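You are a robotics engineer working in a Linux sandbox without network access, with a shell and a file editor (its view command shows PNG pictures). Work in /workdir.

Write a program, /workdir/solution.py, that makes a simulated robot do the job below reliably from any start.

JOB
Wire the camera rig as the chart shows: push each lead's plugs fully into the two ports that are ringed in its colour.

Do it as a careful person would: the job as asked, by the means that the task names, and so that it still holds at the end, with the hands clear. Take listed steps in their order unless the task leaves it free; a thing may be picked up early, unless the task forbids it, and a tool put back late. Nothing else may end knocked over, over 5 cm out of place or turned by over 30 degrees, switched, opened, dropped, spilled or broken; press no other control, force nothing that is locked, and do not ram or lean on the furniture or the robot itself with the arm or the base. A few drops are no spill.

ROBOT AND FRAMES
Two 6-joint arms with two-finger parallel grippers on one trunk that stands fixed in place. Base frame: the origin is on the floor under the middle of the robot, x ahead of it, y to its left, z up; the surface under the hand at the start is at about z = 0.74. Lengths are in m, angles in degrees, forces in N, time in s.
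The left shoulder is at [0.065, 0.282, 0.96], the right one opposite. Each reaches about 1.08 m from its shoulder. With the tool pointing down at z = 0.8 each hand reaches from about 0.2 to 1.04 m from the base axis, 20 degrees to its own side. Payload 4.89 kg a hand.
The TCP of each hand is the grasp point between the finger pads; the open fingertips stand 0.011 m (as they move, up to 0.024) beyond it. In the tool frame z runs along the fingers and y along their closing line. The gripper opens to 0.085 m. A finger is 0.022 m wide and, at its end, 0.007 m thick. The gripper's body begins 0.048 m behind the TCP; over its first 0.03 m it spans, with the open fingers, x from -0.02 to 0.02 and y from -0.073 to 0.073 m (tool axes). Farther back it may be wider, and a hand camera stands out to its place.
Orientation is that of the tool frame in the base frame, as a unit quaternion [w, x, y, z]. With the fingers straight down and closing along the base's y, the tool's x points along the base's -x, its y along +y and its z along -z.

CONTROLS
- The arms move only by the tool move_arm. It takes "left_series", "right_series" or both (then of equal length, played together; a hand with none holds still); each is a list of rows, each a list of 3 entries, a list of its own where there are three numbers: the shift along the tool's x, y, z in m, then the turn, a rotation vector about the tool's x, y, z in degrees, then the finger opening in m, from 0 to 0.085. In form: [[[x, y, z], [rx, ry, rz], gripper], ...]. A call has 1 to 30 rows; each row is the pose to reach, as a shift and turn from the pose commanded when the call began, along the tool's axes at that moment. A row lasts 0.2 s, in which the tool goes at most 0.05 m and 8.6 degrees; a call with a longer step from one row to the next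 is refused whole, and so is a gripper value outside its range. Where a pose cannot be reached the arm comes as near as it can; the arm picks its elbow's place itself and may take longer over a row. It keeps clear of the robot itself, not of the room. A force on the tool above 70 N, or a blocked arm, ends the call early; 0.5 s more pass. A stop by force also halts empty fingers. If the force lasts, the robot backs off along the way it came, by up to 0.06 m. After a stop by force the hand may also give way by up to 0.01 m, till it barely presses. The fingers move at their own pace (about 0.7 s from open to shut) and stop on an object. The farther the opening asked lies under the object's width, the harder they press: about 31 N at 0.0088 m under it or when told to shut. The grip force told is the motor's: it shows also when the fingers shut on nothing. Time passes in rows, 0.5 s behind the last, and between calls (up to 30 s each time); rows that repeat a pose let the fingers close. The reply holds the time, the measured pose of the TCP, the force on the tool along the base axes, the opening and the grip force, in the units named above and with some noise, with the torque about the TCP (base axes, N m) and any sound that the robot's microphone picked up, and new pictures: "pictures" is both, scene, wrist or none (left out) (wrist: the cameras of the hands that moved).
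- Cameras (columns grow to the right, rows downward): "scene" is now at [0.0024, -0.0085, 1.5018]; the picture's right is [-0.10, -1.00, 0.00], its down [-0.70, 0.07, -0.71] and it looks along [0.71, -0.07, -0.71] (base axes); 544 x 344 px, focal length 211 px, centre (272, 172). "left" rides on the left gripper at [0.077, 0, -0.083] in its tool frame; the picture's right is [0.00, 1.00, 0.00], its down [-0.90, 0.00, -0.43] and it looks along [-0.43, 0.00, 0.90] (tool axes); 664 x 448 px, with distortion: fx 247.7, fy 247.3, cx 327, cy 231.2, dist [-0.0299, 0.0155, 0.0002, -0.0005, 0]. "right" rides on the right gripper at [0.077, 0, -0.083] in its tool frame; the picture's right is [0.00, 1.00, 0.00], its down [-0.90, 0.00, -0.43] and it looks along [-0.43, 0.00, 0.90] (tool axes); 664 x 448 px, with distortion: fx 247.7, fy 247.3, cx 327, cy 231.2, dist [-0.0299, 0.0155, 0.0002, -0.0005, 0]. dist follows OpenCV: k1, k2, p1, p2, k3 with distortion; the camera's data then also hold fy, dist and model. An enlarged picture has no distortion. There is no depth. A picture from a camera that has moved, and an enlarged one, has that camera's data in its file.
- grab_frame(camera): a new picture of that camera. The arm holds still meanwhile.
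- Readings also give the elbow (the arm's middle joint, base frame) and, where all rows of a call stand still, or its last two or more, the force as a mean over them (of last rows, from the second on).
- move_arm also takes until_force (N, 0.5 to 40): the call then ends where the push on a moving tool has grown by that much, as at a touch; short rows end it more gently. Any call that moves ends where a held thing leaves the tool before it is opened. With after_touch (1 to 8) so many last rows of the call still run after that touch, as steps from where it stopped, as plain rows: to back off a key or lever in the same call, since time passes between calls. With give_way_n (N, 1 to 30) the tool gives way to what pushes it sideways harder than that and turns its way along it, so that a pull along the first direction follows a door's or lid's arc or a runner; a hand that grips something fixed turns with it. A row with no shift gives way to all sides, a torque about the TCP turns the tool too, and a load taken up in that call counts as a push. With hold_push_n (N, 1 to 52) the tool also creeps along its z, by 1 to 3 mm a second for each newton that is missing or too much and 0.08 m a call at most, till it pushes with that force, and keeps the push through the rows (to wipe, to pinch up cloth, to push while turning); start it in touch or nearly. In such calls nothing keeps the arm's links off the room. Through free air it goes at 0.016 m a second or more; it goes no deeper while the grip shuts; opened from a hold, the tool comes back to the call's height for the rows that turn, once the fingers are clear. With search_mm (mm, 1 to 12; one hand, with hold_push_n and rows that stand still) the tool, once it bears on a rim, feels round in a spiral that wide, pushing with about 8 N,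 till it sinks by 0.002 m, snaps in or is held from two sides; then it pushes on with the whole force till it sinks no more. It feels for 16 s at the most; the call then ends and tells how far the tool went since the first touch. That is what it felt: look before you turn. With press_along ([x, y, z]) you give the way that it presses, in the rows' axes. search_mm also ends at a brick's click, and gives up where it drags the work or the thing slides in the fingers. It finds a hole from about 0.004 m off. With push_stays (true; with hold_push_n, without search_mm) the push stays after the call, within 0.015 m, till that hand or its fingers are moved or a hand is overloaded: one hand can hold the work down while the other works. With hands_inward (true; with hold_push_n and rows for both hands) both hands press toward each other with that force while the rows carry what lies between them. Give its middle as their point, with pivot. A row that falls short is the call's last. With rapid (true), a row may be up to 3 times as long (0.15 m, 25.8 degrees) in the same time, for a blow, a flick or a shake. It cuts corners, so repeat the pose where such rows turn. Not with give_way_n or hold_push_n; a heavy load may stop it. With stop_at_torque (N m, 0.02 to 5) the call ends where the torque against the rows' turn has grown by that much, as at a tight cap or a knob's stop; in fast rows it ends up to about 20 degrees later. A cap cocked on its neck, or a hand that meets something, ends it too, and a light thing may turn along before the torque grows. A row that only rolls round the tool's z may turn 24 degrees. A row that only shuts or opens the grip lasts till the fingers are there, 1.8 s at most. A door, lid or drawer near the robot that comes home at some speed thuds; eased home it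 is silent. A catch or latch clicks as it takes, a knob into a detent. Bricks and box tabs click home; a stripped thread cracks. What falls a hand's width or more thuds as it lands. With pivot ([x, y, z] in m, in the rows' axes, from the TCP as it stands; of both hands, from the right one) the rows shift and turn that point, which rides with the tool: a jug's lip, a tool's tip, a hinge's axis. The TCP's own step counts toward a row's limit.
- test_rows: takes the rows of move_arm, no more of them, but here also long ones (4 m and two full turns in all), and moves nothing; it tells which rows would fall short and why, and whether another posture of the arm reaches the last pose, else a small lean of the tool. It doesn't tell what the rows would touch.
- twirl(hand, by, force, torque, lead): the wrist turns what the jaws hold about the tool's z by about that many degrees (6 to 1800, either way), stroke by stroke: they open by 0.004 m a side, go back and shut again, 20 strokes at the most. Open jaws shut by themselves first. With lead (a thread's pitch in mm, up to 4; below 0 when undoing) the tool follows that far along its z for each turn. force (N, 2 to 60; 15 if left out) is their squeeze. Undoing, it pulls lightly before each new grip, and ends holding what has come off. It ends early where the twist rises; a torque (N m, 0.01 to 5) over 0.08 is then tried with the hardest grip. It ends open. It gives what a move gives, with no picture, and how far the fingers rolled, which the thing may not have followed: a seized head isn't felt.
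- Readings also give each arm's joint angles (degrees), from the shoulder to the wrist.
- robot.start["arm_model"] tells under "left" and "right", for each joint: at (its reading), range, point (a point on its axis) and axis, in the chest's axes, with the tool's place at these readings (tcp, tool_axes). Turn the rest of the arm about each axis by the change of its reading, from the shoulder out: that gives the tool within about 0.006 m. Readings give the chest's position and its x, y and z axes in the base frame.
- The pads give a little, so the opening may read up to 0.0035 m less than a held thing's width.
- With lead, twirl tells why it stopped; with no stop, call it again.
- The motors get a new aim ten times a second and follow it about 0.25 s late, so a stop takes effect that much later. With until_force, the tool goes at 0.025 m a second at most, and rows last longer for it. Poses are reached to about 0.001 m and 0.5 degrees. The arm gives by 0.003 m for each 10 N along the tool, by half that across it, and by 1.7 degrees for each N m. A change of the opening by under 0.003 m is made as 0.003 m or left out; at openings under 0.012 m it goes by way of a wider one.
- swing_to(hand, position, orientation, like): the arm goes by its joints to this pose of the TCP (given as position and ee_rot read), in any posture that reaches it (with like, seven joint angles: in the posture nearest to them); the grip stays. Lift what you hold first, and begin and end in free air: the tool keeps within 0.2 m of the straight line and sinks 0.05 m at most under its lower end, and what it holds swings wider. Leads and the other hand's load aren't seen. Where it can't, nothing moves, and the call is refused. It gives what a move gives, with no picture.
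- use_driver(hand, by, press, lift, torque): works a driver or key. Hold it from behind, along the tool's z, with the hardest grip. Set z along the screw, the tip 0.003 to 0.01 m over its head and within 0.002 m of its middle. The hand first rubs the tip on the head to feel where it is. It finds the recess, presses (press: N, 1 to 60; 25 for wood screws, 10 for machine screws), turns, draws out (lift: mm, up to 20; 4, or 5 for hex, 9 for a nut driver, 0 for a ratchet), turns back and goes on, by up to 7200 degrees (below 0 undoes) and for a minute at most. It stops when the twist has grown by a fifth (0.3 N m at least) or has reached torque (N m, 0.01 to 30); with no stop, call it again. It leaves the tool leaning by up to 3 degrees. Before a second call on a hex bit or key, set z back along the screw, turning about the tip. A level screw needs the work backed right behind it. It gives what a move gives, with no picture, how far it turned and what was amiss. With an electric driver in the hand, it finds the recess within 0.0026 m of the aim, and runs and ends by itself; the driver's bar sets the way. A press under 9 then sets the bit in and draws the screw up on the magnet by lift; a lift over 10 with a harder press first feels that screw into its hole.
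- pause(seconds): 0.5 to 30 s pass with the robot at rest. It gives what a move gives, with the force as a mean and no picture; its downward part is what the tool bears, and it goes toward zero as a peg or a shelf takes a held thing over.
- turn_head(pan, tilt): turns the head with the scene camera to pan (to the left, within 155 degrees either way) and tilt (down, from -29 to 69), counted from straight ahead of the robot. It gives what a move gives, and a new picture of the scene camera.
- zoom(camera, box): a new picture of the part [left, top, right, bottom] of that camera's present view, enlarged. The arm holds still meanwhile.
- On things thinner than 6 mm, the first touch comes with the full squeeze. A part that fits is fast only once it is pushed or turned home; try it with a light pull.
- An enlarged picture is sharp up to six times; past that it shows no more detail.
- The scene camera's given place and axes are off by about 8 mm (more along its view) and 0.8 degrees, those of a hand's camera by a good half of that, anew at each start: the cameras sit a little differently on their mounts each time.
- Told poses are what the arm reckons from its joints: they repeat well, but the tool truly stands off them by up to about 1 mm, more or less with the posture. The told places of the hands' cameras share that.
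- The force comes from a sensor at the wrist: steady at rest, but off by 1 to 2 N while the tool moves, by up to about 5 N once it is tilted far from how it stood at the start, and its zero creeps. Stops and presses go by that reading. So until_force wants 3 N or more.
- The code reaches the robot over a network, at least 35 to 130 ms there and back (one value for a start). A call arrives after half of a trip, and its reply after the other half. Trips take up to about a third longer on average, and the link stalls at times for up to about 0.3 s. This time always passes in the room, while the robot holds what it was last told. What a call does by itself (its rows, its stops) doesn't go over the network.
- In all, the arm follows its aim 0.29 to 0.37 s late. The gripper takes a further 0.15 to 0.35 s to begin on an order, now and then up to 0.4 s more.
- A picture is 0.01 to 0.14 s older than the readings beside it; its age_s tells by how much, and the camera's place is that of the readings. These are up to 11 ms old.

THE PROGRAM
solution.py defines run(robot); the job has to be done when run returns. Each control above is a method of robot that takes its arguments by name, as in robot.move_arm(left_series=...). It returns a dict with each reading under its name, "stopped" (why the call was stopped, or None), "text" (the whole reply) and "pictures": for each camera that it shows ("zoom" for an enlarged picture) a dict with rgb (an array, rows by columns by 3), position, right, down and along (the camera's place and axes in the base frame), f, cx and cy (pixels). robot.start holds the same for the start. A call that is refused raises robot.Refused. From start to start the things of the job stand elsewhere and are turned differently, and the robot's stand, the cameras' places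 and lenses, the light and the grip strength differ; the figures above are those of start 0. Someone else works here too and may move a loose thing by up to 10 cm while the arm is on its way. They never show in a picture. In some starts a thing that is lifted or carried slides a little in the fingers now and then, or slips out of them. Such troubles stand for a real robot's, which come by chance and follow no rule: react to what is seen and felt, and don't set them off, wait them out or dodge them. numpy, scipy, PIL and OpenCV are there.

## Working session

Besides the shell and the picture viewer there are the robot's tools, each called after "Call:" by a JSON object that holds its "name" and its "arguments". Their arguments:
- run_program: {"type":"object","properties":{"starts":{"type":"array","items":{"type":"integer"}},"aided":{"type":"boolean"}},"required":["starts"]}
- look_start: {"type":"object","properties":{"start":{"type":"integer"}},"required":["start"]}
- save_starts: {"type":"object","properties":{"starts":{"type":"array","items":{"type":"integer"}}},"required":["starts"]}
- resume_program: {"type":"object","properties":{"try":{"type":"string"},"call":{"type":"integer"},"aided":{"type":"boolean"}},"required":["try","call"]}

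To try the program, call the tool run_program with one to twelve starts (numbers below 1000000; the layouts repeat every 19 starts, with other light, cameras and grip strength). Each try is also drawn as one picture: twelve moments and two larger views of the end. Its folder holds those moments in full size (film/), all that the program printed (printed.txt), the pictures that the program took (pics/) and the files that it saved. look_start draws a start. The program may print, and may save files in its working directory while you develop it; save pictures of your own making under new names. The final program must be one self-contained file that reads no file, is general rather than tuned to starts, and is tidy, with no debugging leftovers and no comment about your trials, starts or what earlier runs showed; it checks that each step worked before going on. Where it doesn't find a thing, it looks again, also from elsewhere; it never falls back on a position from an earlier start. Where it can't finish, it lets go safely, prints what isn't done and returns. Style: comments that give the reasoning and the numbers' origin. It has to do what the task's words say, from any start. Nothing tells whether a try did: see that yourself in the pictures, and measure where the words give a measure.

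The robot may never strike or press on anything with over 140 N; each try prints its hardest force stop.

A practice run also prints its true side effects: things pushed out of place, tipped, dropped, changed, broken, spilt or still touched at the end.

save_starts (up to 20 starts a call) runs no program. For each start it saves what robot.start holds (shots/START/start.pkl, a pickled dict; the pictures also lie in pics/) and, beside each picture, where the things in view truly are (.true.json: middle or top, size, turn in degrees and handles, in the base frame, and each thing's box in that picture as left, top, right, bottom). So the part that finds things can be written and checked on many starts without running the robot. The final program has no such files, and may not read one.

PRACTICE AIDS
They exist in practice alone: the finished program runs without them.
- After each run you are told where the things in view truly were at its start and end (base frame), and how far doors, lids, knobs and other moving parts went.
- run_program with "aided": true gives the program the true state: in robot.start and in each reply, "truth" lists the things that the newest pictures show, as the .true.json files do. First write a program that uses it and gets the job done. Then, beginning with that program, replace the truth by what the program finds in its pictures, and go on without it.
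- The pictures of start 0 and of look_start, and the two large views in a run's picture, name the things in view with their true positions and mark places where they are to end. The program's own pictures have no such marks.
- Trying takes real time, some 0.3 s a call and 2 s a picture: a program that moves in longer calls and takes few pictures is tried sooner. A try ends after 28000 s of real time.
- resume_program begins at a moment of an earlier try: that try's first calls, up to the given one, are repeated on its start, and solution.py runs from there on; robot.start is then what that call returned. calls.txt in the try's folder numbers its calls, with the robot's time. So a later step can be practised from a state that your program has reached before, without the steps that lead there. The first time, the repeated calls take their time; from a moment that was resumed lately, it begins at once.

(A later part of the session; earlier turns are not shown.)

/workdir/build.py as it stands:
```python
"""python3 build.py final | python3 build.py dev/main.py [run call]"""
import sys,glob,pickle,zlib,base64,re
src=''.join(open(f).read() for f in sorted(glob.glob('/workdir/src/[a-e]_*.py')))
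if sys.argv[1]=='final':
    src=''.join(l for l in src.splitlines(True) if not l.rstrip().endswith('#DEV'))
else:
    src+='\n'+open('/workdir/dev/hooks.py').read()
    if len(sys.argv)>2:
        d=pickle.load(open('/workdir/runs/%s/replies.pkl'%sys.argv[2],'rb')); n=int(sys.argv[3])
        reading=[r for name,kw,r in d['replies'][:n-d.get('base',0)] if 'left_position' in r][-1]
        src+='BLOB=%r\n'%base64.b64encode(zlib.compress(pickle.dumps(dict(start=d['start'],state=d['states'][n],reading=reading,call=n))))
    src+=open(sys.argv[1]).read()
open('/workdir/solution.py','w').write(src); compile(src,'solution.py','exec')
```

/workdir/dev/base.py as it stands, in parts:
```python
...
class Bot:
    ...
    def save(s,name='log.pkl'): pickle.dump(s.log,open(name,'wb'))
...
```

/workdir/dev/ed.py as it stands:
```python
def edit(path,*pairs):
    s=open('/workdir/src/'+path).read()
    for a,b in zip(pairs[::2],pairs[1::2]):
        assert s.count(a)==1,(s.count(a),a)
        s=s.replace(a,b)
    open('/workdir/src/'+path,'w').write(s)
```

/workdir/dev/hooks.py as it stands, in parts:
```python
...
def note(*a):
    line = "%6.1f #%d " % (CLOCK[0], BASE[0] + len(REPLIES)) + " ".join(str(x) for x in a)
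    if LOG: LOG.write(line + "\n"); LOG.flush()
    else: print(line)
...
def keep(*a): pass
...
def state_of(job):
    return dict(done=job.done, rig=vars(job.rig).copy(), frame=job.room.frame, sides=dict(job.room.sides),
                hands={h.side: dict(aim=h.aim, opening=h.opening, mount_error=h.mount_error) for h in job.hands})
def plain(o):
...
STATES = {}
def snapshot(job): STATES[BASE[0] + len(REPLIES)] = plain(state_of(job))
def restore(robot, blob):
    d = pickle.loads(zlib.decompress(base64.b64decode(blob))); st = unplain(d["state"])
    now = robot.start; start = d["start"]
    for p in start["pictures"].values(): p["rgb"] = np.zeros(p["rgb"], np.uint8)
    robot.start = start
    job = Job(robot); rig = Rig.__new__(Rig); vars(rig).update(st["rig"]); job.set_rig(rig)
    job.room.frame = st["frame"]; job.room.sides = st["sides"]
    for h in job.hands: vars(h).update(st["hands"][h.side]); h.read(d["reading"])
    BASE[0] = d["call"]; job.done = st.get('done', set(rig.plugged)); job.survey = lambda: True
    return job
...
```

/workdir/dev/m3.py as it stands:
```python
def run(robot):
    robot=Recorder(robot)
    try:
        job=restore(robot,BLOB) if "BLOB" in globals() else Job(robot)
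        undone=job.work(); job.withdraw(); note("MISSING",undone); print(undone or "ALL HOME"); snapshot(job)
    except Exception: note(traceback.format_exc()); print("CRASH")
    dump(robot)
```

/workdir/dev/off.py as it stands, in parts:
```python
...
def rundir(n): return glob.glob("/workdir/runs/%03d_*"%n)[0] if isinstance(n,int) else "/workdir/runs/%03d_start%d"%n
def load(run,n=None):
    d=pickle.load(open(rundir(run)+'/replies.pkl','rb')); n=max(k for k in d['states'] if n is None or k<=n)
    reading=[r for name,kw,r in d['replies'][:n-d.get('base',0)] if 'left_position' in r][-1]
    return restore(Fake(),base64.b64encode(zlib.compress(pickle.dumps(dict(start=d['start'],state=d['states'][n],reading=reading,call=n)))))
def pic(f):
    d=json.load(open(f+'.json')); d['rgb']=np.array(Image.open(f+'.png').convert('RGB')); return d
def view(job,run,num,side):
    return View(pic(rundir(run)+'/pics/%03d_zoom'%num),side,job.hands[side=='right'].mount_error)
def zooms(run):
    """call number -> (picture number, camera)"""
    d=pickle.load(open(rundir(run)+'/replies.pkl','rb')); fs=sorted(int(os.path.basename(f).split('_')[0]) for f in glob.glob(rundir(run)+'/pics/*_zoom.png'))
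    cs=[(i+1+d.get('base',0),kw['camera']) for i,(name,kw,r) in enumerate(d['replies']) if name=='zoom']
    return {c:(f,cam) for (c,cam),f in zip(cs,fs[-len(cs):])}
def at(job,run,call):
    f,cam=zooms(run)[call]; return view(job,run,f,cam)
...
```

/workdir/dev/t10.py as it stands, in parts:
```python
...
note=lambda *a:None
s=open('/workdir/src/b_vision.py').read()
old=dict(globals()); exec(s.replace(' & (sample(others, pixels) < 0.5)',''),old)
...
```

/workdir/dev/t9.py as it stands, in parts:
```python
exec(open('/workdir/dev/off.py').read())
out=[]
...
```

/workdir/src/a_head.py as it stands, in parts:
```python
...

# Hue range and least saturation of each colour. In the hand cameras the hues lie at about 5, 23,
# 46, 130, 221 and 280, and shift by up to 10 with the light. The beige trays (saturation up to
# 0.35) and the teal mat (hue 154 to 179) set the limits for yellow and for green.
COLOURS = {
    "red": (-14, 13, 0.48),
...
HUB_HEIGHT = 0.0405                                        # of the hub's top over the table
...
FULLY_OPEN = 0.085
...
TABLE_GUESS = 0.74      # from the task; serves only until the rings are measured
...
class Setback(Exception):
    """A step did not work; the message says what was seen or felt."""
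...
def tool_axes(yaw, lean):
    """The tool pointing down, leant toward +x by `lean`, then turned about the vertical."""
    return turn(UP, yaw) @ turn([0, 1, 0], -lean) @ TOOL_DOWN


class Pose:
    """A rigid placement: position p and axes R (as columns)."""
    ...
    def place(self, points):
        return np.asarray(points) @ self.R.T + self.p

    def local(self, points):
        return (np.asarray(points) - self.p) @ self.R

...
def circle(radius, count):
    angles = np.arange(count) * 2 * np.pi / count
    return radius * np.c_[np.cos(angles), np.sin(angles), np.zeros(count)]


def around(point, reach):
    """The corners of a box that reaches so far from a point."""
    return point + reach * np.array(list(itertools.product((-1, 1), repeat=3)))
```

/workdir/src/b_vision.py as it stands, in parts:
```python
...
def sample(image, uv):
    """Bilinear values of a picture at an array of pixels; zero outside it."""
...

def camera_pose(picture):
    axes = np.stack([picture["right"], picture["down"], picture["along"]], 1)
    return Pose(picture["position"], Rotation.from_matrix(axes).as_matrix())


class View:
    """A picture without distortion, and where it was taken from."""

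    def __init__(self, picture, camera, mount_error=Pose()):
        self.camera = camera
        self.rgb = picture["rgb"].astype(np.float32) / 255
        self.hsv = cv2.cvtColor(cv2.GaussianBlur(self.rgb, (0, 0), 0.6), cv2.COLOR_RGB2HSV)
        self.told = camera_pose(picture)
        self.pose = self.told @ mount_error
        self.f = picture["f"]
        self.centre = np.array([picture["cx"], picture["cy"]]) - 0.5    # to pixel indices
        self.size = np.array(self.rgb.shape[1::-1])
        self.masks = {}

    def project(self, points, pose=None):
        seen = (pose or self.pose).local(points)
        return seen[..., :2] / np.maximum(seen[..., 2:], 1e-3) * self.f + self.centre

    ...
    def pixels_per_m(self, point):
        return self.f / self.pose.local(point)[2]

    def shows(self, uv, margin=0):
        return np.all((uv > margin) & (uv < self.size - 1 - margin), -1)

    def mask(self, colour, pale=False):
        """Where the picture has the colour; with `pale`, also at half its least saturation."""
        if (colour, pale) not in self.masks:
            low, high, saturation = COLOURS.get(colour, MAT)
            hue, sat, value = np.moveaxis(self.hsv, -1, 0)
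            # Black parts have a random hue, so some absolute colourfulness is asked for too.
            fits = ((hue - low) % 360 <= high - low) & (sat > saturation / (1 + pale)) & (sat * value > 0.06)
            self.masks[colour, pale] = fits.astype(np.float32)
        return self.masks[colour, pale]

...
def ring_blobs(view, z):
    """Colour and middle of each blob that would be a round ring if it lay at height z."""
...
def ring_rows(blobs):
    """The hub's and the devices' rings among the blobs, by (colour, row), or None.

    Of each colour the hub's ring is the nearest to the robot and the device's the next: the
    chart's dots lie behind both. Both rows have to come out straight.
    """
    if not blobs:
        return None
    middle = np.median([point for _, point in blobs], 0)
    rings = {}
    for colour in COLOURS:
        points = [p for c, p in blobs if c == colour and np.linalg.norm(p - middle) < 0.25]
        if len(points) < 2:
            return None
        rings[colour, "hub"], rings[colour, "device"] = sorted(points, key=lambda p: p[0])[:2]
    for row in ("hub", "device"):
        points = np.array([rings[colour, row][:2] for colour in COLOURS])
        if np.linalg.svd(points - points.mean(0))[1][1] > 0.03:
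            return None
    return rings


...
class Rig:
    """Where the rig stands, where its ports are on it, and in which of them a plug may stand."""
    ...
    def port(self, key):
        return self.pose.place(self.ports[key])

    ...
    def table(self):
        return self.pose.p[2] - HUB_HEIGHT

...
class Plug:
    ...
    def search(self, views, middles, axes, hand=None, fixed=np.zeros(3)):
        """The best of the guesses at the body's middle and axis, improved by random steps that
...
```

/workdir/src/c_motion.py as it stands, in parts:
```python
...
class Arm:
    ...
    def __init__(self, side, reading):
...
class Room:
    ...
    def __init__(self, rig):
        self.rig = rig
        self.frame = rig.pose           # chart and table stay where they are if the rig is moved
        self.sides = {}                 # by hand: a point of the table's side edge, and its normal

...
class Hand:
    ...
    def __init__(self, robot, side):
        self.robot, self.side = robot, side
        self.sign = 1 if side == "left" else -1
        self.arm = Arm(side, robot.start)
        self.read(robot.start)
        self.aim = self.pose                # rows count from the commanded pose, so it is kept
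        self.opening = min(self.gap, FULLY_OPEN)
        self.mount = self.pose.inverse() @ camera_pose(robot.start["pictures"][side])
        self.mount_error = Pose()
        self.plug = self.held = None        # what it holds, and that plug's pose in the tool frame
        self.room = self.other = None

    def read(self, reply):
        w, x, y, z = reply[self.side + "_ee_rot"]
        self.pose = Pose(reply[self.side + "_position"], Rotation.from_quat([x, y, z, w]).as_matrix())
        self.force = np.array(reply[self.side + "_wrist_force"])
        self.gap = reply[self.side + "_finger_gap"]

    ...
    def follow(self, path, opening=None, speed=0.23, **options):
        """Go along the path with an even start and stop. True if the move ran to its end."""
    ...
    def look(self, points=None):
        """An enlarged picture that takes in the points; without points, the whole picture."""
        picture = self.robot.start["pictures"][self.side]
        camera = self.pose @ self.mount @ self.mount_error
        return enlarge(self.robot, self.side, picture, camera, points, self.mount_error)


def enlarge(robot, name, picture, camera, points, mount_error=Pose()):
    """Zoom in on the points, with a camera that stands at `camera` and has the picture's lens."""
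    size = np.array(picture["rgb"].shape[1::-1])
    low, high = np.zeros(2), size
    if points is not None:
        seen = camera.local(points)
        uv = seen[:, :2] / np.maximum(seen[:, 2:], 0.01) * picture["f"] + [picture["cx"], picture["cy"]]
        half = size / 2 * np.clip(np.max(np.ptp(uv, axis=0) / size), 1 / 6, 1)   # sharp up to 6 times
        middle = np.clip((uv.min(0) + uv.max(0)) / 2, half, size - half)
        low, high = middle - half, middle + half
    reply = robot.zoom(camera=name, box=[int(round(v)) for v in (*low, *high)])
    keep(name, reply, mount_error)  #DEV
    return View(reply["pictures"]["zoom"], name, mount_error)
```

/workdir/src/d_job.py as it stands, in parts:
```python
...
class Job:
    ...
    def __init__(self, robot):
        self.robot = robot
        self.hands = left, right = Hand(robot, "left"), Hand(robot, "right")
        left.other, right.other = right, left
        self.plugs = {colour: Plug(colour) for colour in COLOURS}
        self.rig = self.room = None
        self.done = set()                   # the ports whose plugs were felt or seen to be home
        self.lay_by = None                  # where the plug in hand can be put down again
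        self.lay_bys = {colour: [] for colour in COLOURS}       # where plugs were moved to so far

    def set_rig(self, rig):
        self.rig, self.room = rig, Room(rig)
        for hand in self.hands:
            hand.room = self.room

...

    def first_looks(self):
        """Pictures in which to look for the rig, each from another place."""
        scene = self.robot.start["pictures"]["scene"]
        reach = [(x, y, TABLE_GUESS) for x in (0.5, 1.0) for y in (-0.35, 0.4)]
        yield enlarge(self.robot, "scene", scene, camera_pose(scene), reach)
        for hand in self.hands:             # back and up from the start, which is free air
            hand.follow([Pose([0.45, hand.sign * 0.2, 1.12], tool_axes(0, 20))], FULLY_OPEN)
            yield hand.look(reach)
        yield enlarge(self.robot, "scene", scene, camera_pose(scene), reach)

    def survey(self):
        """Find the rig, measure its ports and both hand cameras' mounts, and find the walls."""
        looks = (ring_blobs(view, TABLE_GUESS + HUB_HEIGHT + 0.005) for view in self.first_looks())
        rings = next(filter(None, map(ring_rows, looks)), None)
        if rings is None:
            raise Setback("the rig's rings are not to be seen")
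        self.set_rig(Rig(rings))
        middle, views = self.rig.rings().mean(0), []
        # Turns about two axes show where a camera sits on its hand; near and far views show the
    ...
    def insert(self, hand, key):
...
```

View /workdir/dev/m1.png

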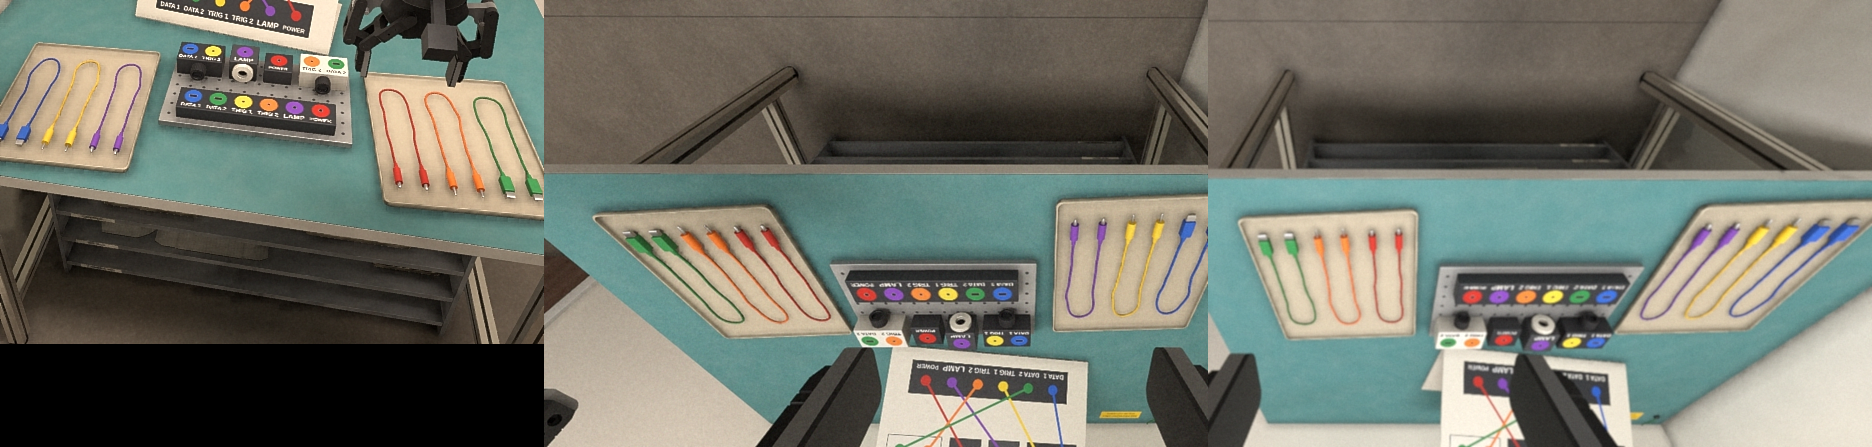

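```bash
cd /workdir; cat > dev/col2.py <<'E'
import numpy as np, pickle, cv2, json, glob, os
np.set_printoptions(precision=2,suppress=True,linewidth=200)
def proj(p,X):
    R=np.stack([p['right'],p['down'],p['along']],1); x=(np.array(X)-p['position'])@R
    K=np.array([[p['f'],0,p['cx']],[0,p.get('fy',p['f']),p['cy']],[0,0,1]])
    return cv2.projectPoints(x.reshape(-1,3),np.zeros(3),np.zeros(3),K,np.array(p.get('dist',np.zeros(5)),float))[0].reshape(-1,2)
S={}
for i in sorted(int(d) for d in os.listdir('shots')):
    s=pickle.load(open(f'shots/{i}/start.pkl','rb'))
    for c in('left','right'):
        p=s['pictures'][c]
        hsv=cv2.cvtColor(cv2.GaussianBlur(p['rgb'].astype(np.float32)/255,(0,0),0.6),cv2.COLOR_RGB2HSV)
        for t in json.load(open(f'shots/{i}/pics/000_{c}.true.json'))['things']:
            if 'plug' in t['name']:
                if (c=='left')!=(t['centre'][1]>p['position'][1]-0.15) if c=='left' else t['centre'][1]>p['position'][1]+0.15: continue
                u,v=proj(p,t['centre'])[0].round().astype(int)
                if not(15<u<650 and 15<v<340): continue
                w=hsv[v-12:v+13,u-10:u+11].reshape(-1,3); k=np.argsort(-(w[:,1]*w[:,2]))[:60]
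                h=w[k,0]; h=(h+30)%360-30
                S.setdefault(t['name'],[]).append([np.median(h),*np.median(w[k,1:],0),i])
                k=np.argsort((w[:,1]))[len(w)//8:len(w)//3]; S.setdefault('tray',[]).append([*np.median(w[k],0),i])
        m=(abs(hsv[...,0]-175)<35)&(hsv[...,1]>0.12)
        S.setdefault('table',[]).append([*np.median(hsv[m],0),i])
for k,v in S.items():
    v=np.array(v); print(k,len(v),*np.percentile(v[:,:3],[0,2,50,98,100],axis=0).T, 'ext',v[v[:,0].argmin(),3],v[v[:,0].argmax(),3],v[v[:,1].argmin(),3],v[v[:,1].argmax(),3])
E
python3 dev/col2.py
```

```text
blue plug 198 [219.64 220.01 221.53 223.29 223.88] [0.48 0.57 0.64 0.69 0.76] [0.49 0.53 0.67 0.85 0.88] ext 1051.0 1039.0 17.0 1048.0
tray 987 [ 26.33  29.82  36.32  50.14 163.64] [0.11 0.12 0.23 0.34 0.38] [0.35 0.42 0.62 0.83 0.9 ] ext 1039.0 1048.0 1061.0 1018.0
yellow plug 198 [40.69 42.12 45.76 51.9  60.06] [0.65 0.67 0.75 0.8  0.8 ] [0.68 0.74 0.92 1.   1.  ] ext 1039.0 1048.0 1021.0 1025.0
purple plug 195 [252.85 267.61 277.27 290.26 292.45] [0.42 0.43 0.49 0.53 0.57] [0.43 0.51 0.63 0.81 0.9 ] ext 1048.0 1028.0 1078.0 1048.0
table 198 [143.35 148.73 169.42 182.09 189.83] [0.19 0.23 0.29 0.35 0.36] [0.38 0.42 0.52 0.65 0.73] ext 1018.0 1048.0 1048.0 1026.0
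red plug 198 [2.94 3.07 5.09 7.33 8.5 ] [0.63 0.64 0.71 0.76 0.77] [0.53 0.57 0.74 0.91 0.93] ext 1024.0 2.0 4.0 1005.0
orange plug 198 [19.97 20.45 22.72 25.51 26.87] [0.65 0.67 0.75 0.81 0.82] [0.71 0.74 0.91 0.99 1.  ] ext 1067.0 1003.0 1073.0 1005.0
```

```bash
cd /workdir; cat > dev/col3.py <<'E'
import numpy as np, pickle, cv2, json, glob, os, sys
np.set_printoptions(precision=2,suppress=True,linewidth=200)
def proj(p,X):
    R=np.stack([p['right'],p['down'],p['along']],1); x=(np.array(X)-p['position'])@R
    K=np.array([[p['f'],0,p['cx']],[0,p.get('fy',p['f']),p['cy']],[0,0,1]])
    return cv2.projectPoints(x.reshape(-1,3),np.zeros(3),np.zeros(3),K,np.array(p.get('dist',np.zeros(5)),float))[0].reshape(-1,2)
def matcol(rgb):
    hsv=cv2.cvtColor(cv2.GaussianBlur(rgb,(0,0),1.5),cv2.COLOR_RGB2HSV)
    m=(abs(hsv[...,0]-165)<45)&(hsv[...,1]>0.12)&(hsv[...,2]>0.25)
    return np.median(rgb[m]/rgb[m].mean(1,keepdims=True),0), m.mean(), np.median(rgb[m].mean(1))
for wb in (0,1):
  S={}; M=[]
  for i in sorted(int(d) for d in os.listdir('shots')):
    s=pickle.load(open(f'shots/{i}/start.pkl','rb'))
    for c in('left','right','scene'):
        p=s['pictures'][c]; rgb=p['rgb'].astype(np.float32)/255
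        mc,share,val=matcol(rgb); M.append([*mc,share,val])
        if c=='scene': continue
        if wb: rgb=(rgb*np.float32([0.79,1.125,1.075]/mc))
        hsv=cv2.cvtColor(cv2.GaussianBlur(rgb,(0,0),0.6),cv2.COLOR_RGB2HSV)
        things=json.load(open(f'shots/{i}/pics/000_{c}.true.json'))['things']
        o=[np.array(t['centre']) for t in things if t['name']=='orange plug']
        if len(o)==2 and not any(t['name']=='green plug' for t in things): things+=[dict(name='green plug',centre=o[1]+(o[1]-o[0])*k) for k in(1.05,2.05)]
        for t in things:
            if 'plug' in t['name']:
                if (c=='left')!=(t['centre'][1]>p['position'][1]-0.15) if c=='left' else t['centre'][1]>p['position'][1]+0.15: continue
                u,v=proj(p,t['centre'])[0].round().astype(int)
                if not(15<u<650 and 15<v<340): continue
                w=hsv[v-12:v+13,u-10:u+11].reshape(-1,3); k=np.argsort(-(w[:,1]))[:60]
                h=w[k,0]; h=(h+30)%360-30
                S.setdefault(t['name'],[]).append([np.median(h),*np.median(w[k,1:],0),i])
                k=np.argsort((w[:,1]))[len(w)//8:len(w)//3]
                if t['name'][0] in 'yor': S.setdefault('tray',[]).append([*np.median(w[k],0),i])
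        m=(abs(hsv[...,0]-165)<45)&(hsv[...,1]>0.12)&(hsv[...,2]>0.25)
        S.setdefault('table',[]).append([*np.median(hsv[m],0),i])
        S.setdefault('table5',[]).append([*np.percentile(hsv[m],8,axis=0),i])
        S.setdefault('table95',[]).append([*np.percentile(hsv[m],95,axis=0),i])
  print(np.percentile(M,[0,2,50,98,100],axis=0).T)
  for k,v in S.items():
    v=np.array(v); print(k,len(v),*np.percentile(v[:,:3],[0,2,50,98,100],axis=0).T, 'ext',v[v[:,0].argmin(),3],v[v[:,0].argmax(),3],v[v[:,1].argmin(),3],v[v[:,1].argmax(),3])
E
python3 dev/col3.py
```

```text
[[ nan  nan  nan  nan  nan]
 [ nan  nan  nan  nan  nan]
 [ nan  nan  nan  nan  nan]
 [0.1  0.11 0.2  0.34 0.69]
 [0.34 0.37 0.48 0.65 0.74]]
blue plug 198 [219.56 219.99 221.54 223.28 223.96] [0.48 0.57 0.64 0.69 0.76] [0.49 0.53 0.66 0.85 0.88] ext 1051.0 1039.0 17.0 1048.0
yellow plug 198 [40.63 42.08 45.37 51.3  60.  ] [0.65 0.67 0.75 0.8  0.81] [0.68 0.73 0.9  1.   1.  ] ext 1039.0 1048.0 1021.0 2.0
tray 594 [ 29.63  30.58  36.65  48.39 151.78] [0.12 0.14 0.25 0.35 0.38] [0.42 0.49 0.65 0.84 0.9 ] ext 1067.0 1048.0 1048.0 1018.0
purple plug 195 [252.85 268.4  277.53 292.12 294.01] [0.43 0.45 0.5  0.54 0.57] [0.43 0.49 0.6  0.74 0.88] ext 1048.0 1028.0 8.0 1048.0
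table 198 [141.87 148.58 169.42 182.08 189.54] [0.18 0.23 0.29 0.35 0.36] [0.38 0.42 0.52 0.65 0.73] ext 1018.0 1048.0 1048.0 1026.0
table5 198 [135.75 143.21 164.46 179.16 183.87] [0.13 0.2  0.26 0.31 0.33] [0.29 0.32 0.41 0.51 0.58] ext 1018.0 1035.0 1048.0 1026.0
table95 198 [146.67 153.33 171.92 184.03 198.14] [0.23 0.26 0.32 0.38 0.5 ] [0.44 0.49 0.6  0.75 0.87] ext 1018.0 1048.0 1018.0 1048.0
red plug 198 [2.96 3.55 5.39 7.69 8.5 ] [0.65 0.66 0.72 0.77 0.8 ] [0.52 0.57 0.72 0.87 0.9 ] ext 1035.0 2.0 1062.0 10.0
orange plug 198 [19.85 20.5  22.4  24.97 26.75] [0.66 0.68 0.77 0.82 0.83] [0.67 0.71 0.88 0.98 0.99] ext 1067.0 1003.0 1073.0 13.0
green plug 198 [103.87 110.16 127.06 135.42 138.67] [0.41 0.44 0.49 0.55 0.56] [0.25 0.27 0.55 0.73 0.76] ext 1028.0 1035.0 1077.0 1035.0
[[ nan  nan  nan  nan  nan]
 [ nan  nan  nan  nan  nan]
 [ nan  nan  nan  nan  nan]
 [0.1  0.11 0.2  0.34 0.69]
 [0.34 0.37 0.48 0.65 0.74]]
blue plug 198 [216.54 220.8  221.66 222.51 223.16] [0.53 0.6  0.65 0.67 0.79] [0.49 0.53 0.67 0.83 0.86] ext 1048.0 17.0 17.0 1048.0
yellow plug 198 [43.31 43.78 45.72 55.19 74.74] [0.64 0.68 0.75 0.8  0.8 ] [0.67 0.72 0.89 1.01 1.03] ext 1047.0 1048.0 1021.0 0.0
tray 594 [ 33.76  34.84  37.7   40.   151.95] [0.2  0.21 0.24 0.28 0.29] [0.42 0.5  0.65 0.82 0.9 ] ext 1026.0 1048.0 10.0 1015.0
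purple plug 195 [243.16 274.57 276.19 278.93 279.51] [0.44 0.46 0.51 0.53 0.53] [0.43 0.49 0.62 0.75 0.88] ext 1048.0 1035.0 8.0 1048.0
table 198 [170.52 170.81 171.05 171.3  171.37] [0.29 0.3  0.3  0.3  0.3 ] [0.38 0.42 0.52 0.65 0.73] ext 1048.0 1024.0 1048.0 1040.0
table5 198 [158.41 163.83 166.55 168.01 168.54] [0.23 0.24 0.26 0.27 0.27] [0.29 0.32 0.4  0.51 0.58] ext 1048.0 1026.0 2.0 1027.0
table95 198 [172.78 172.83 173.73 174.96 182.86] [0.32 0.32 0.33 0.33 0.56] [0.44 0.49 0.6  0.76 0.9 ] ext 1038.0 1048.0 1018.0 1048.0
red plug 198 [4.38 4.64 5.29 6.57 7.33] [0.67 0.68 0.72 0.75 0.77] [0.5  0.55 0.72 0.87 0.92] ext 1026.0 2.0 2.0 10.0
orange plug 198 [20.68 21.12 22.47 26.   26.46] [0.62 0.65 0.77 0.8  0.81] [0.65 0.71 0.88 1.   1.03] ext 1026.0 1003.0 1028.0 1060.0
green plug 198 [117.93 121.99 128.08 129.95 130.69] [0.43 0.44 0.5  0.53 0.55] [0.29 0.33 0.56 0.73 0.76] ext 16.0 1035.0 1028.0 1057.0/workdir/dev/col3.py:10: RuntimeWarning: invalid value encountered in divide
  return np.median(rgb[m]/rgb[m].mean(1,keepdims=True),0), m.mean(), np.median(rgb[m].mean(1))
```

```bash
cd /workdir; cat > /tmp/v1.py <<'E'
from PIL import Image
import numpy as np
rows=[]
for i in (1048,1018):
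    ims=[np.array(Image.open(f'shots/{i}/pics/000_{c}.png').convert('RGB').resize((664,448))) for c in ('left','right','scene')]
    rows.append(np.hstack(ims))
Image.fromarray(np.vstack(rows)).save('dev/m1.png')
E
python3 /tmp/v1.py
```

```text
(no output)
```

View /workdir/dev/m1.png

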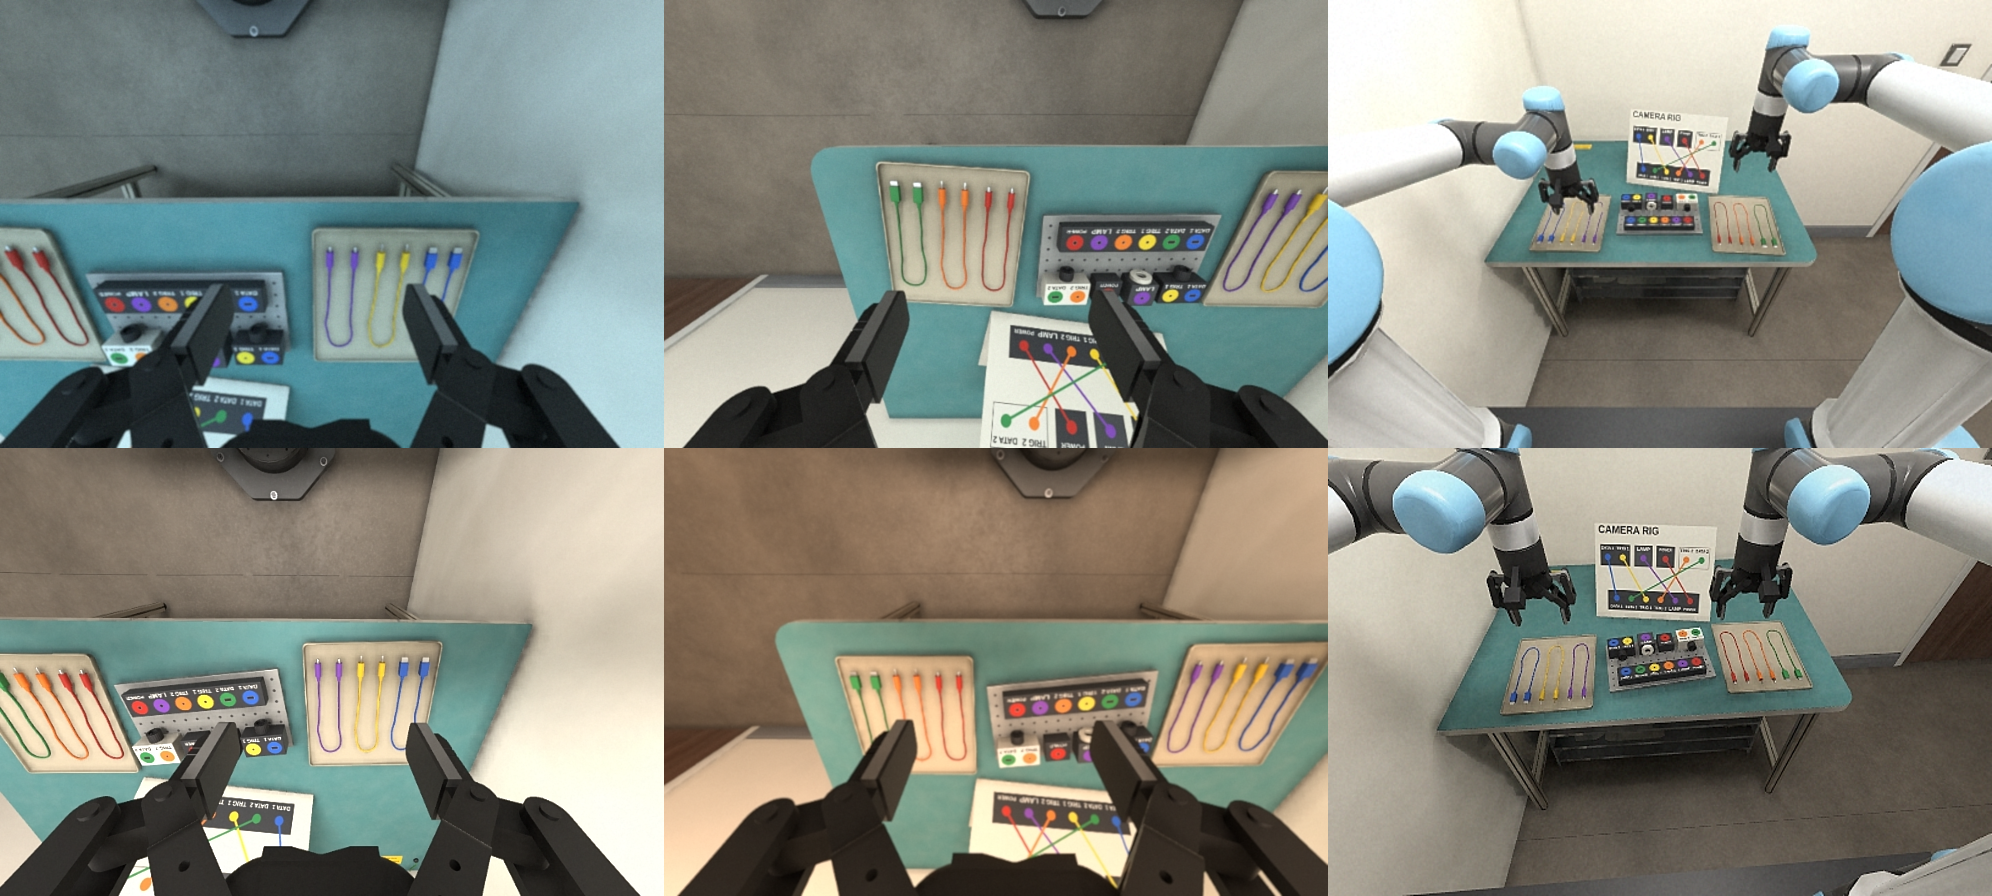

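```bash
cd /workdir; cat > dev/col4.py <<'E'
import numpy as np, pickle, cv2, json, glob, os, sys
from PIL import Image
np.set_printoptions(precision=3,suppress=True,linewidth=200)
def matcol(rgb):
    px=cv2.blur(rgb.astype(np.float32),(5,5)).reshape(-1,3); px=px[px.min(1)>40]
    tint=np.log(px/px[:,1:2])
    seed=np.median(tint[tint[:,0]<np.percentile(tint[:,0],12)],0)
    near=np.linalg.norm(tint-seed,axis=1)<0.08
    return np.median(tint[near],0)[[0,2]], near.mean()
if __name__=='__main__':
  for run in ('013_start1','013_start14','014_start22','014_start28'):
    d=pickle.load(open(f'runs/{run}/replies.pkl','rb'))
    cams=[kw['camera'] for n,kw,r in d['replies'] if n=='zoom']; fs=sorted(glob.glob(f'runs/{run}/pics/*_zoom.png'),key=lambda f:int(os.path.basename(f).split('_')[0]))
    for c in ('left','right'):
        print(run,c,'start',*matcol(np.array(Image.open(f'runs/{run}/pics/000_{c}.png').convert('RGB'))))
        v=np.array([np.r_[matcol(np.array(Image.open(f).convert('RGB')))] for f,cam in zip(fs,cams) if cam==c])
        v=v[v[:,2]>0.2]
        print(len(v),np.percentile(v,[0,10,50,90,100],axis=0).T[:2].tolist().__repr__()[:0],*np.percentile(v,[0,10,50,90,100],axis=0).T[:2])
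  M={}
  for i in sorted(int(d) for d in os.listdir('shots')):
    s=pickle.load(open(f'shots/{i}/start.pkl','rb'))
    for c in('left','right','scene'): M.setdefault(c,[]).append(np.r_[matcol(s['pictures'][c]['rgb'])])
  for c,v in M.items(): print(c,*np.percentile(v,[0,2,50,98,100],axis=0).T)
E
python3 dev/col4.py
```

```text
013_start1 left start [-0.331 -0.106] 0.27238068175090874
21  [-0.343 -0.341 -0.327  0.059  0.104] [-0.23  -0.118 -0.104 -0.098 -0.095]
013_start1 right start [-0.345 -0.091] 0.1912934959895424
28  [-0.358 -0.351 -0.345  0.092  0.101] [-0.247 -0.22  -0.096 -0.091 -0.088]
013_start14 left start [-0.334 -0.088] 0.3027696222739433
25  [-0.343 -0.337 -0.328  0.1    0.104] [-0.219 -0.203 -0.087 -0.079 -0.076]
013_start14 right start [-0.358 -0.093] 0.2311534734718899
22  [-0.366 -0.363 -0.352  0.084  0.085] [-0.245 -0.244 -0.099 -0.096 -0.095]
014_start22 left start [-0.328 -0.089] 0.17532594277428787
40  [-0.337 -0.335 -0.322 -0.246  0.117] [-0.225 -0.1   -0.085 -0.079 -0.078]
014_start22 right start [-0.284 -0.122] 0.1565341590956486
217  [-0.291 -0.285 -0.28  -0.272  0.174] [-0.289 -0.128 -0.122 -0.119 -0.115]
014_start28 left start [-0.333 -0.119] 0.18944578161624742
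93  [-0.344 -0.335 -0.32  -0.297  0.102] [-0.229 -0.115 -0.113 -0.104 -0.097]
014_start28 right start [-0.352 -0.072] 0.18174782379740373
108  [-0.368 -0.359 -0.34   0.06   0.091] [-0.23  -0.128 -0.075 -0.072 -0.066]
left [-0.592 -0.431 -0.349 -0.278 -0.254] [-0.15  -0.126 -0.057  0.012  0.088] [0.137 0.148 0.235 0.355 0.381]
right [-0.439 -0.431 -0.345 -0.267 -0.237] [-0.173 -0.137 -0.052  0.012  0.04 ] [0.133 0.144 0.231 0.371 0.395]
scene [-0.425 -0.419 -0.321 -0.232 -0.176] [-0.154 -0.11  -0.009  0.134  0.142] [0.021 0.035 0.077 0.121 0.139]
numpy/_core/fromnumeric.py:3860: RuntimeWarning: Mean of empty slice.
  return _methods._mean(a, axis=axis, dtype=dtype,
numpy/_core/_methods.py:136: RuntimeWarning: invalid value encountered in divide
  ret = um.true_divide(
```

```bash
cd /workdir; cat > /tmp/e1.py <<'E'
import sys; sys.path.insert(0,'/workdir/dev')
from ed import edit
edit('a_head.py',
'''# Hue range and least saturation of each colour. In the hand cameras the hues lie at about 5, 23,
# 46, 130, 221 and 280, and shift by up to 10 with the light. The beige trays (saturation up to
# 0.35) and the teal mat (hue 154 to 179) set the limits for yellow and for green.
''','''# The teal mat's red, green and blue in a picture without a colour cast. It serves as a grey card.
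MAT_COLOUR = np.array([0.708, 1.0, 0.946])

# Hue range and least saturation of each colour. With the cast taken out, the hues lie at about 5,
# 23, 46, 128, 222 and 276. The beige trays (saturation 0.25) and the mat (hue 171) set the limits
# for yellow and for green.
''')
edit('b_vision.py',
'''def camera_pose(picture):
    axes = np.stack([picture["right"], picture["down"], picture["along"]], 1)
    return Pose(picture["position"], Rotation.from_matrix(axes).as_matrix())
''','''def camera_pose(picture):
    axes = np.stack([picture["right"], picture["down"], picture["along"]], 1)
    return Pose(picture["position"], Rotation.from_matrix(axes).as_matrix())


def colour_gains(picture):
    """The gains that take out a camera's colour cast, from a picture of the table.

    Whatever the cast, the mat is the least red of the large things, and fills over an eighth.
    """
    pixels = cv2.blur(picture["rgb"].astype(np.float32), (5, 5)).reshape(-1, 3)
    pixels = pixels[pixels.min(1) > 40]
    tints = pixels / pixels[:, 1:2]
    rough = np.median(tints[tints[:, 0] < np.percentile(tints[:, 0], 12)], 0)
    mat = np.median(tints[np.linalg.norm(tints / rough - 1, axis=1) < 0.08], 0)
    return (MAT_COLOUR / mat).astype(np.float32)
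''',
'''    def __init__(self, picture, camera, mount_error=Pose()):
        self.camera = camera
        self.rgb = picture["rgb"].astype(np.float32) / 255
        self.hsv = cv2.cvtColor(cv2.GaussianBlur(self.rgb, (0, 0), 0.6), cv2.COLOR_RGB2HSV)
''','''    def __init__(self, picture, camera, gains, mount_error):
        self.camera = camera
        self.rgb = picture["rgb"].astype(np.float32) / 255
        true = np.where(self.rgb > 0.99, 1, np.minimum(self.rgb * gains, 1))    # burnt out stays so
        self.hsv = cv2.cvtColor(cv2.GaussianBlur(true, (0, 0), 0.6), cv2.COLOR_RGB2HSV)
''')
edit('c_motion.py',
'''        self.mount_error = Pose()
''','''        self.mount_error = Pose()
        self.gains = colour_gains(robot.start["pictures"][side])
''',
'''        picture = self.robot.start["pictures"][self.side]
        camera = self.pose @ self.mount @ self.mount_error
        return enlarge(self.robot, self.side, picture, camera, points, self.mount_error)


def enlarge(robot, name, picture, camera, points, mount_error=Pose()):
    """Zoom in on the points, with a camera that stands at `camera` and has the picture's lens."""
    size = np.array(picture["rgb"].shape[1::-1])
    low, high = np.zeros(2), size
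    if points is not None:
        seen = camera.local(points)
        uv = seen[:, :2] / np.maximum(seen[:, 2:], 0.01) * picture["f"] + [picture["cx"], picture["cy"]]
        half = size / 2 * np.clip(np.max(np.ptp(uv, axis=0) / size), 1 / 6, 1)   # sharp up to 6 times
        middle = np.clip((uv.min(0) + uv.max(0)) / 2, half, size - half)
        low, high = middle - half, middle + half
    reply = robot.zoom(camera=name, box=[int(round(v)) for v in (*low, *high)])
    keep(name, reply, mount_error)  #DEV
    return View(reply["pictures"]["zoom"], name, mount_error)
''','''        lens = self.robot.start["pictures"][self.side]
        size = np.array(lens["rgb"].shape[1::-1])
        low, high = np.zeros(2), size
        if points is not None:
            seen = (self.pose @ self.mount @ self.mount_error).local(points)
            uv = seen[:, :2] / np.maximum(seen[:, 2:], 0.01) * lens["f"] + [lens["cx"], lens["cy"]]
            half = size / 2 * np.clip(np.max(np.ptp(uv, axis=0) / size), 1 / 6, 1)  # sharp up to 6 times
            middle = np.clip((uv.min(0) + uv.max(0)) / 2, half, size - half)
            low, high = middle - half, middle + half
        reply = self.robot.zoom(camera=self.side, box=[int(round(v)) for v in (*low, *high)])
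        return View(reply["pictures"]["zoom"], self.side, self.gains, self.mount_error)
''')
edit('d_job.py',
'''    def first_looks(self):
        """Pictures in which to look for the rig, each from another place."""
        scene = self.robot.start["pictures"]["scene"]
        reach = [(x, y, TABLE_GUESS) for x in (0.5, 1.0) for y in (-0.35, 0.4)]
        yield enlarge(self.robot, "scene", scene, camera_pose(scene), reach)
        for hand in self.hands:             # back and up from the start, which is free air
            hand.follow([Pose([0.45, hand.sign * 0.2, 1.12], tool_axes(0, 20))], FULLY_OPEN)
            yield hand.look(reach)
        yield enlarge(self.robot, "scene", scene, camera_pose(scene), reach)

    def survey(self):
        """Find the rig, measure its ports and both hand cameras' mounts, and find the walls."""
        looks = (ring_blobs(view, TABLE_GUESS + HUB_HEIGHT + 0.005) for view in self.first_looks())
        rings = next(filter(None, map(ring_rows, looks)), None)
        if rings is None:
            raise Setback("the rig's rings are not to be seen")
        self.set_rig(Rig(rings))
''','''    def find_rings(self):
        """The rings' rough places. The hands look in turn, from the free air up and behind them."""
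        z = TABLE_GUESS + HUB_HEIGHT + 0.005
        for (x, y), hand in itertools.product(((0.5, 0.2), (0.45, 0.3), (0.52, 0.12)), self.hands):
            hand.follow([Pose([x, hand.sign * y, 1.12], tool_axes(0, 28))], FULLY_OPEN)
            blobs = ring_blobs(hand.look(), z)
            if blobs:                       # blur washes out some rings unless they are enlarged
                middle = np.median([point for _, point in blobs], 0)
                rings = ring_rows(ring_blobs(hand.look(around(middle, np.array([0.14, 0.24, 0]))), z))
                note("first look", hand.side, len(blobs), bool(rings), hand.gains)  #DEV
                if rings:
                    return rings
        raise Setback("the rig's rings are not to be seen")

    def survey(self):
        """Find the rig, measure its ports and both hand cameras' mounts, and find the walls."""
        self.set_rig(Rig(self.find_rings()))
''',
'''        self.robot = robot
        self.hands = left''','''        self.hands = left''')
edit('b_vision.py','''    if not blobs:
        return None
    middle = np.median([point for _, point in blobs], 0)
''','''    if not blobs:
        return None
    middle = np.median([point for _, point in blobs], 0)
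''')
E
python3 /tmp/e1.py; grep -n "self.robot" src/d_job.py src/e_run.py
python3 - <<'E'
s=open('/workdir/dev/hooks.py').read()
s=s.replace('''    for p in start["pictures"].values(): p["rgb"] = np.zeros(p["rgb"], np.uint8)''','''    for p in start["pictures"].values(): p["rgb"] = np.broadcast_to(np.uint8(np.arange(p["rgb"][1]) % 50 + 100)[:, None] * np.uint8([0, 1, 1]) + np.uint8([100, 0, 0]), p["rgb"])''')
s=s.replace('mount_error=h.mount_error) for h','mount_error=h.mount_error, gains=h.gains) for h')
s=s.replace('''for h in job.hands: vars(h).update(st["hands"][h.side]); h.read(d["reading"])''','''for h in job.hands: h.gains = d.get("gains", {}).get(h.side); vars(h).update(st["hands"][h.side]); h.read(d["reading"])''')
s=s.replace('def snapshot(job): STATES','def snapshot(job):\n    if job.rig: STATES')
open('/workdir/dev/hooks.py','w').write(s)
s=open('/workdir/dev/off.py').read()
s=s.replace("reading=reading,call=n)))))","reading=reading,call=n,gains={c:colour_gains(pic(rundir(run)+'/pics/000_'+c)) for c in('left','right')})))))")
s=s.replace("side,job.hands[side=='right'].mount_error)","side,job.hands[side=='right'].gains,job.hands[side=='right'].mount_error)")
open('/workdir/dev/off.py','w').write(s)
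s=open('/workdir/build.py').read()
s=s.replace("        src+='BLOB","        sys.path.insert(0,'/workdir/dev'); import off\n        gains={c:off.colour_gains(off.pic('/workdir/runs/%s/pics/000_%s'%(sys.argv[2],c))) for c in('left','right')}\n        src+='BLOB").replace("reading=reading,call=n)","reading=reading,call=n,gains=gains)")
open('/workdir/build.py','w').write(s)
E
cat > dev/col5.py <<'E'
exec(open('/workdir/dev/off.py').read())
S={}
for d in sorted(glob.glob('/workdir/runs/01[2-9]_*')):
    R=(int(d.split('/')[-1][:3]),int(d.split('start')[-1]))
    try:
        st=pickle.load(open(d+'/replies.pkl','rb'))['states']; n=min(st); job=load(R,n)
    except Exception as e: print(R,e); continue
    for c,(f,cam) in zooms(R).items():
        if c>n or cam=='scene': continue
        v=at(job,R,c)
        for key in job.rig.ports:
            uv=v.project(job.rig.port(key)+circle(0.0115,24))
            if v.shows(uv,3).all() and v.pixels_per_m(job.rig.port(key))>1200:
                h=sample(v.hsv,np.round(uv)); h[:,0]=(h[:,0]+30)%360-30
                m=np.median(h,0)
                if m[2]>0.25: S.setdefault(key,[]).append([*m,R[1],c])
for k,v in S.items():
    v=np.array(v); print(k,len(v),*np.percentile(v[:,:3],[0,2,50,98,100],axis=0).T.round(2),v[v[:,1].argmin(),3:])
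E
python3 dev/col5.py
```

```text
(14, 27) min() iterable argument is empty
('red', 'device') 98 [3.76 3.9  4.31 4.73 4.99] [0.76 0.77 0.79 0.8  0.8 ] [0.61 0.63 0.8  0.98 1.  ] [12.  3.]
('orange', 'device') 100 [21.66 21.91 24.15 28.35 30.61] [0.62 0.68 0.79 0.86 0.86] [0.63 0.66 0.94 1.   1.  ] [25. 18.]
('yellow', 'hub') 164 [44.16 44.31 47.99 58.91 60.  ] [0.51 0.55 0.73 0.85 0.85] [0.69 0.73 0.97 1.   1.  ] [25. 14.]
('green', 'hub') 162 [125.97 127.38 129.63 131.1  131.26] [0.45 0.47 0.55 0.57 0.57] [0.34 0.45 0.56 0.68 0.76] [8. 7.]
('blue', 'hub') 150 [218.87 219.17 220.48 222.26 222.46] [0.58 0.6  0.69 0.71 0.71] [0.52 0.57 0.75 0.92 0.99] [37.  7.]
('purple', 'device') 118 [275.07 275.58 276.79 278.01 278.04] [0.55 0.55 0.57 0.58 0.58] [0.5  0.52 0.67 0.82 0.88] [12. 12.]
('red', 'hub') 150 [3.78 3.89 4.29 4.9  5.91] [0.67 0.71 0.76 0.78 0.79] [0.52 0.56 0.78 0.97 1.  ] [12. 12.]
('orange', 'hub') 165 [21.71 21.97 23.85 28.27 32.35] [0.62 0.67 0.78 0.84 0.84] [0.76 0.78 0.94 1.   1.  ] [25. 14.]
('purple', 'hub') 162 [274.8  275.44 276.8  278.03 278.24] [0.48 0.51 0.55 0.57 0.57] [0.47 0.5  0.65 0.88 0.94] [12. 12.]
('yellow', 'device') 106 [44.34 44.68 47.74 58.52 60.  ] [0.57 0.62 0.78 0.86 0.86] [0.77 0.78 0.96 1.   1.  ] [25. 18.]
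('blue', 'device') 81 [218.91 218.94 219.98 221.36 221.51] [0.68 0.68 0.71 0.72 0.72] [0.47 0.47 0.73 0.92 0.96] [25.  7.]
('green', 'device') 80 [126.08 126.33 129.36 131.09 131.3 ] [0.54 0.54 0.56 0.58 0.58] [0.32 0.34 0.54 0.69 0.75] [ 3. 18.]
```

```bash
cd /workdir; cat > /tmp/e1.py <<'E'
import sys; sys.path.insert(0,'/workdir/dev')
from ed import edit
edit('a_head.py',
'''# Hue range and least saturation of each colour. With the cast taken out, the hues lie at about 5,
# 23, 46, 128, 222 and 276. The beige trays (saturation 0.25) and the mat (hue 171) set the limits
# for yellow and for green.
COLOURS = {
    "red": (-14, 13, 0.48),
    "orange": (14, 33, 0.55),
    "yellow": (36, 64, 0.55),
    "green": (95, 149, 0.40),
    "blue": (207, 243, 0.40),
    "purple": (252, 310, 0.30),
}
MAT = (150, 200, 0.15)
''','''# Hue range and least saturation of each colour. With the cast taken out, the hues lie at about 5,
# 23, 46, 128, 222 and 276; glare takes orange up to 32 and yellow up to 60. The beige trays
# (saturation 0.25) and the mat (hue 171) set the limits for yellow and for green.
COLOURS = {
    "red": (-14, 13, 0.48),
    "orange": (14, 35, 0.50),
    "yellow": (37, 66, 0.48),
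    "green": (95, 149, 0.33),
    "blue": (207, 243, 0.40),
    "purple": (252, 310, 0.30),
}
MAT = (150, 200, 0.15)
''')
edit('b_vision.py',
'''with `pale`, also at half its least saturation."""''','''with `pale`, down to a saturation of 0.2."""''',
'''            fits = ((hue - low) % 360 <= high - low) & (sat > saturation / (1 + pale)) & (sat * value > 0.06)
''','''            vivid = (sat > (0.2 if pale else saturation)) & (sat * value > 0.06)
            fits = vivid & ((hue - low) % 360 <= high - low)
''')
E
python3 /tmp/e1.py
python3 - <<'E'
import re,glob,numpy as np
for f in sorted(glob.glob('/workdir/runs/01[1-3]_*/log.txt')):
    L=[]
    for l in open(f):
        m=re.search(r"sight (\(.*?\)) share (\S+) moved in hand \[(.*?)\] \[(.*?)\]",l)
        if m:
            a=np.array(m[3].split(),float); b=np.array(m[4].split(),float)
            if np.linalg.norm(a)>3.5 or np.linalg.norm(b)>9: L.append('%s %s %s'%(m[1].replace("'","").replace("device","d").replace("hub","h"),a[[0,2]],np.linalg.norm(b).round()))
    print(f.split('/')[-2],'; '.join(L))
E
```

```text
011_start0 
011_start11 (green, h) [ 0.8 -1.5] 10.0
011_start2 (purple, h) [ 4.1 -1.5] 6.0
011_start5 
012_start1 
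012_start2 (orange, d) [ 2.2 -0.1] 11.0; (green, h) [ 3.7 -4.3] 13.0
012_start3 
012_start4 
012_start6 
012_start7 (green, h) [ 3.1 -3.4] 6.0; (blue, h) [ 3.8 -4. ] 7.0; (blue, h) [ 2.2 -3.9] 5.0; (blue, h) [ 1.7 -4.1] 3.0; (blue, h) [ 3.  -3.8] 5.0; (blue, h) [ 1.7 -3.9] 4.0; (blue, h) [ 1.4 -6.9] 5.0; (blue, h) [ 2.4 -3.6] 5.0; (blue, h) [ 2.5 -3.7] 5.0; (blue, h) [ 2.4 -6.7] 7.0
012_start8 (red, h) [ 3.6 -1.1] 4.0
012_start9 
013_start1 (yellow, d) [-8.6  1.1] 12.0
013_start10 
013_start12 
013_start13 
013_start14 
013_start15 (purple, h) [-6.6 -0.7] 16.0
013_start16 (red, h) [-5.8 -0. ] 16.0; (red, h) [-4.1 -0.4] 12.0; (red, h) [-6. -0.] 16.0
013_start17 (green, h) [  0.8 -23.7] 6.0
013_start18 
013_start4 
013_start7 
013_start8 
```

```bash
cd /workdir; python3 build.py dev/m3.py
```

```text
(no output)
```

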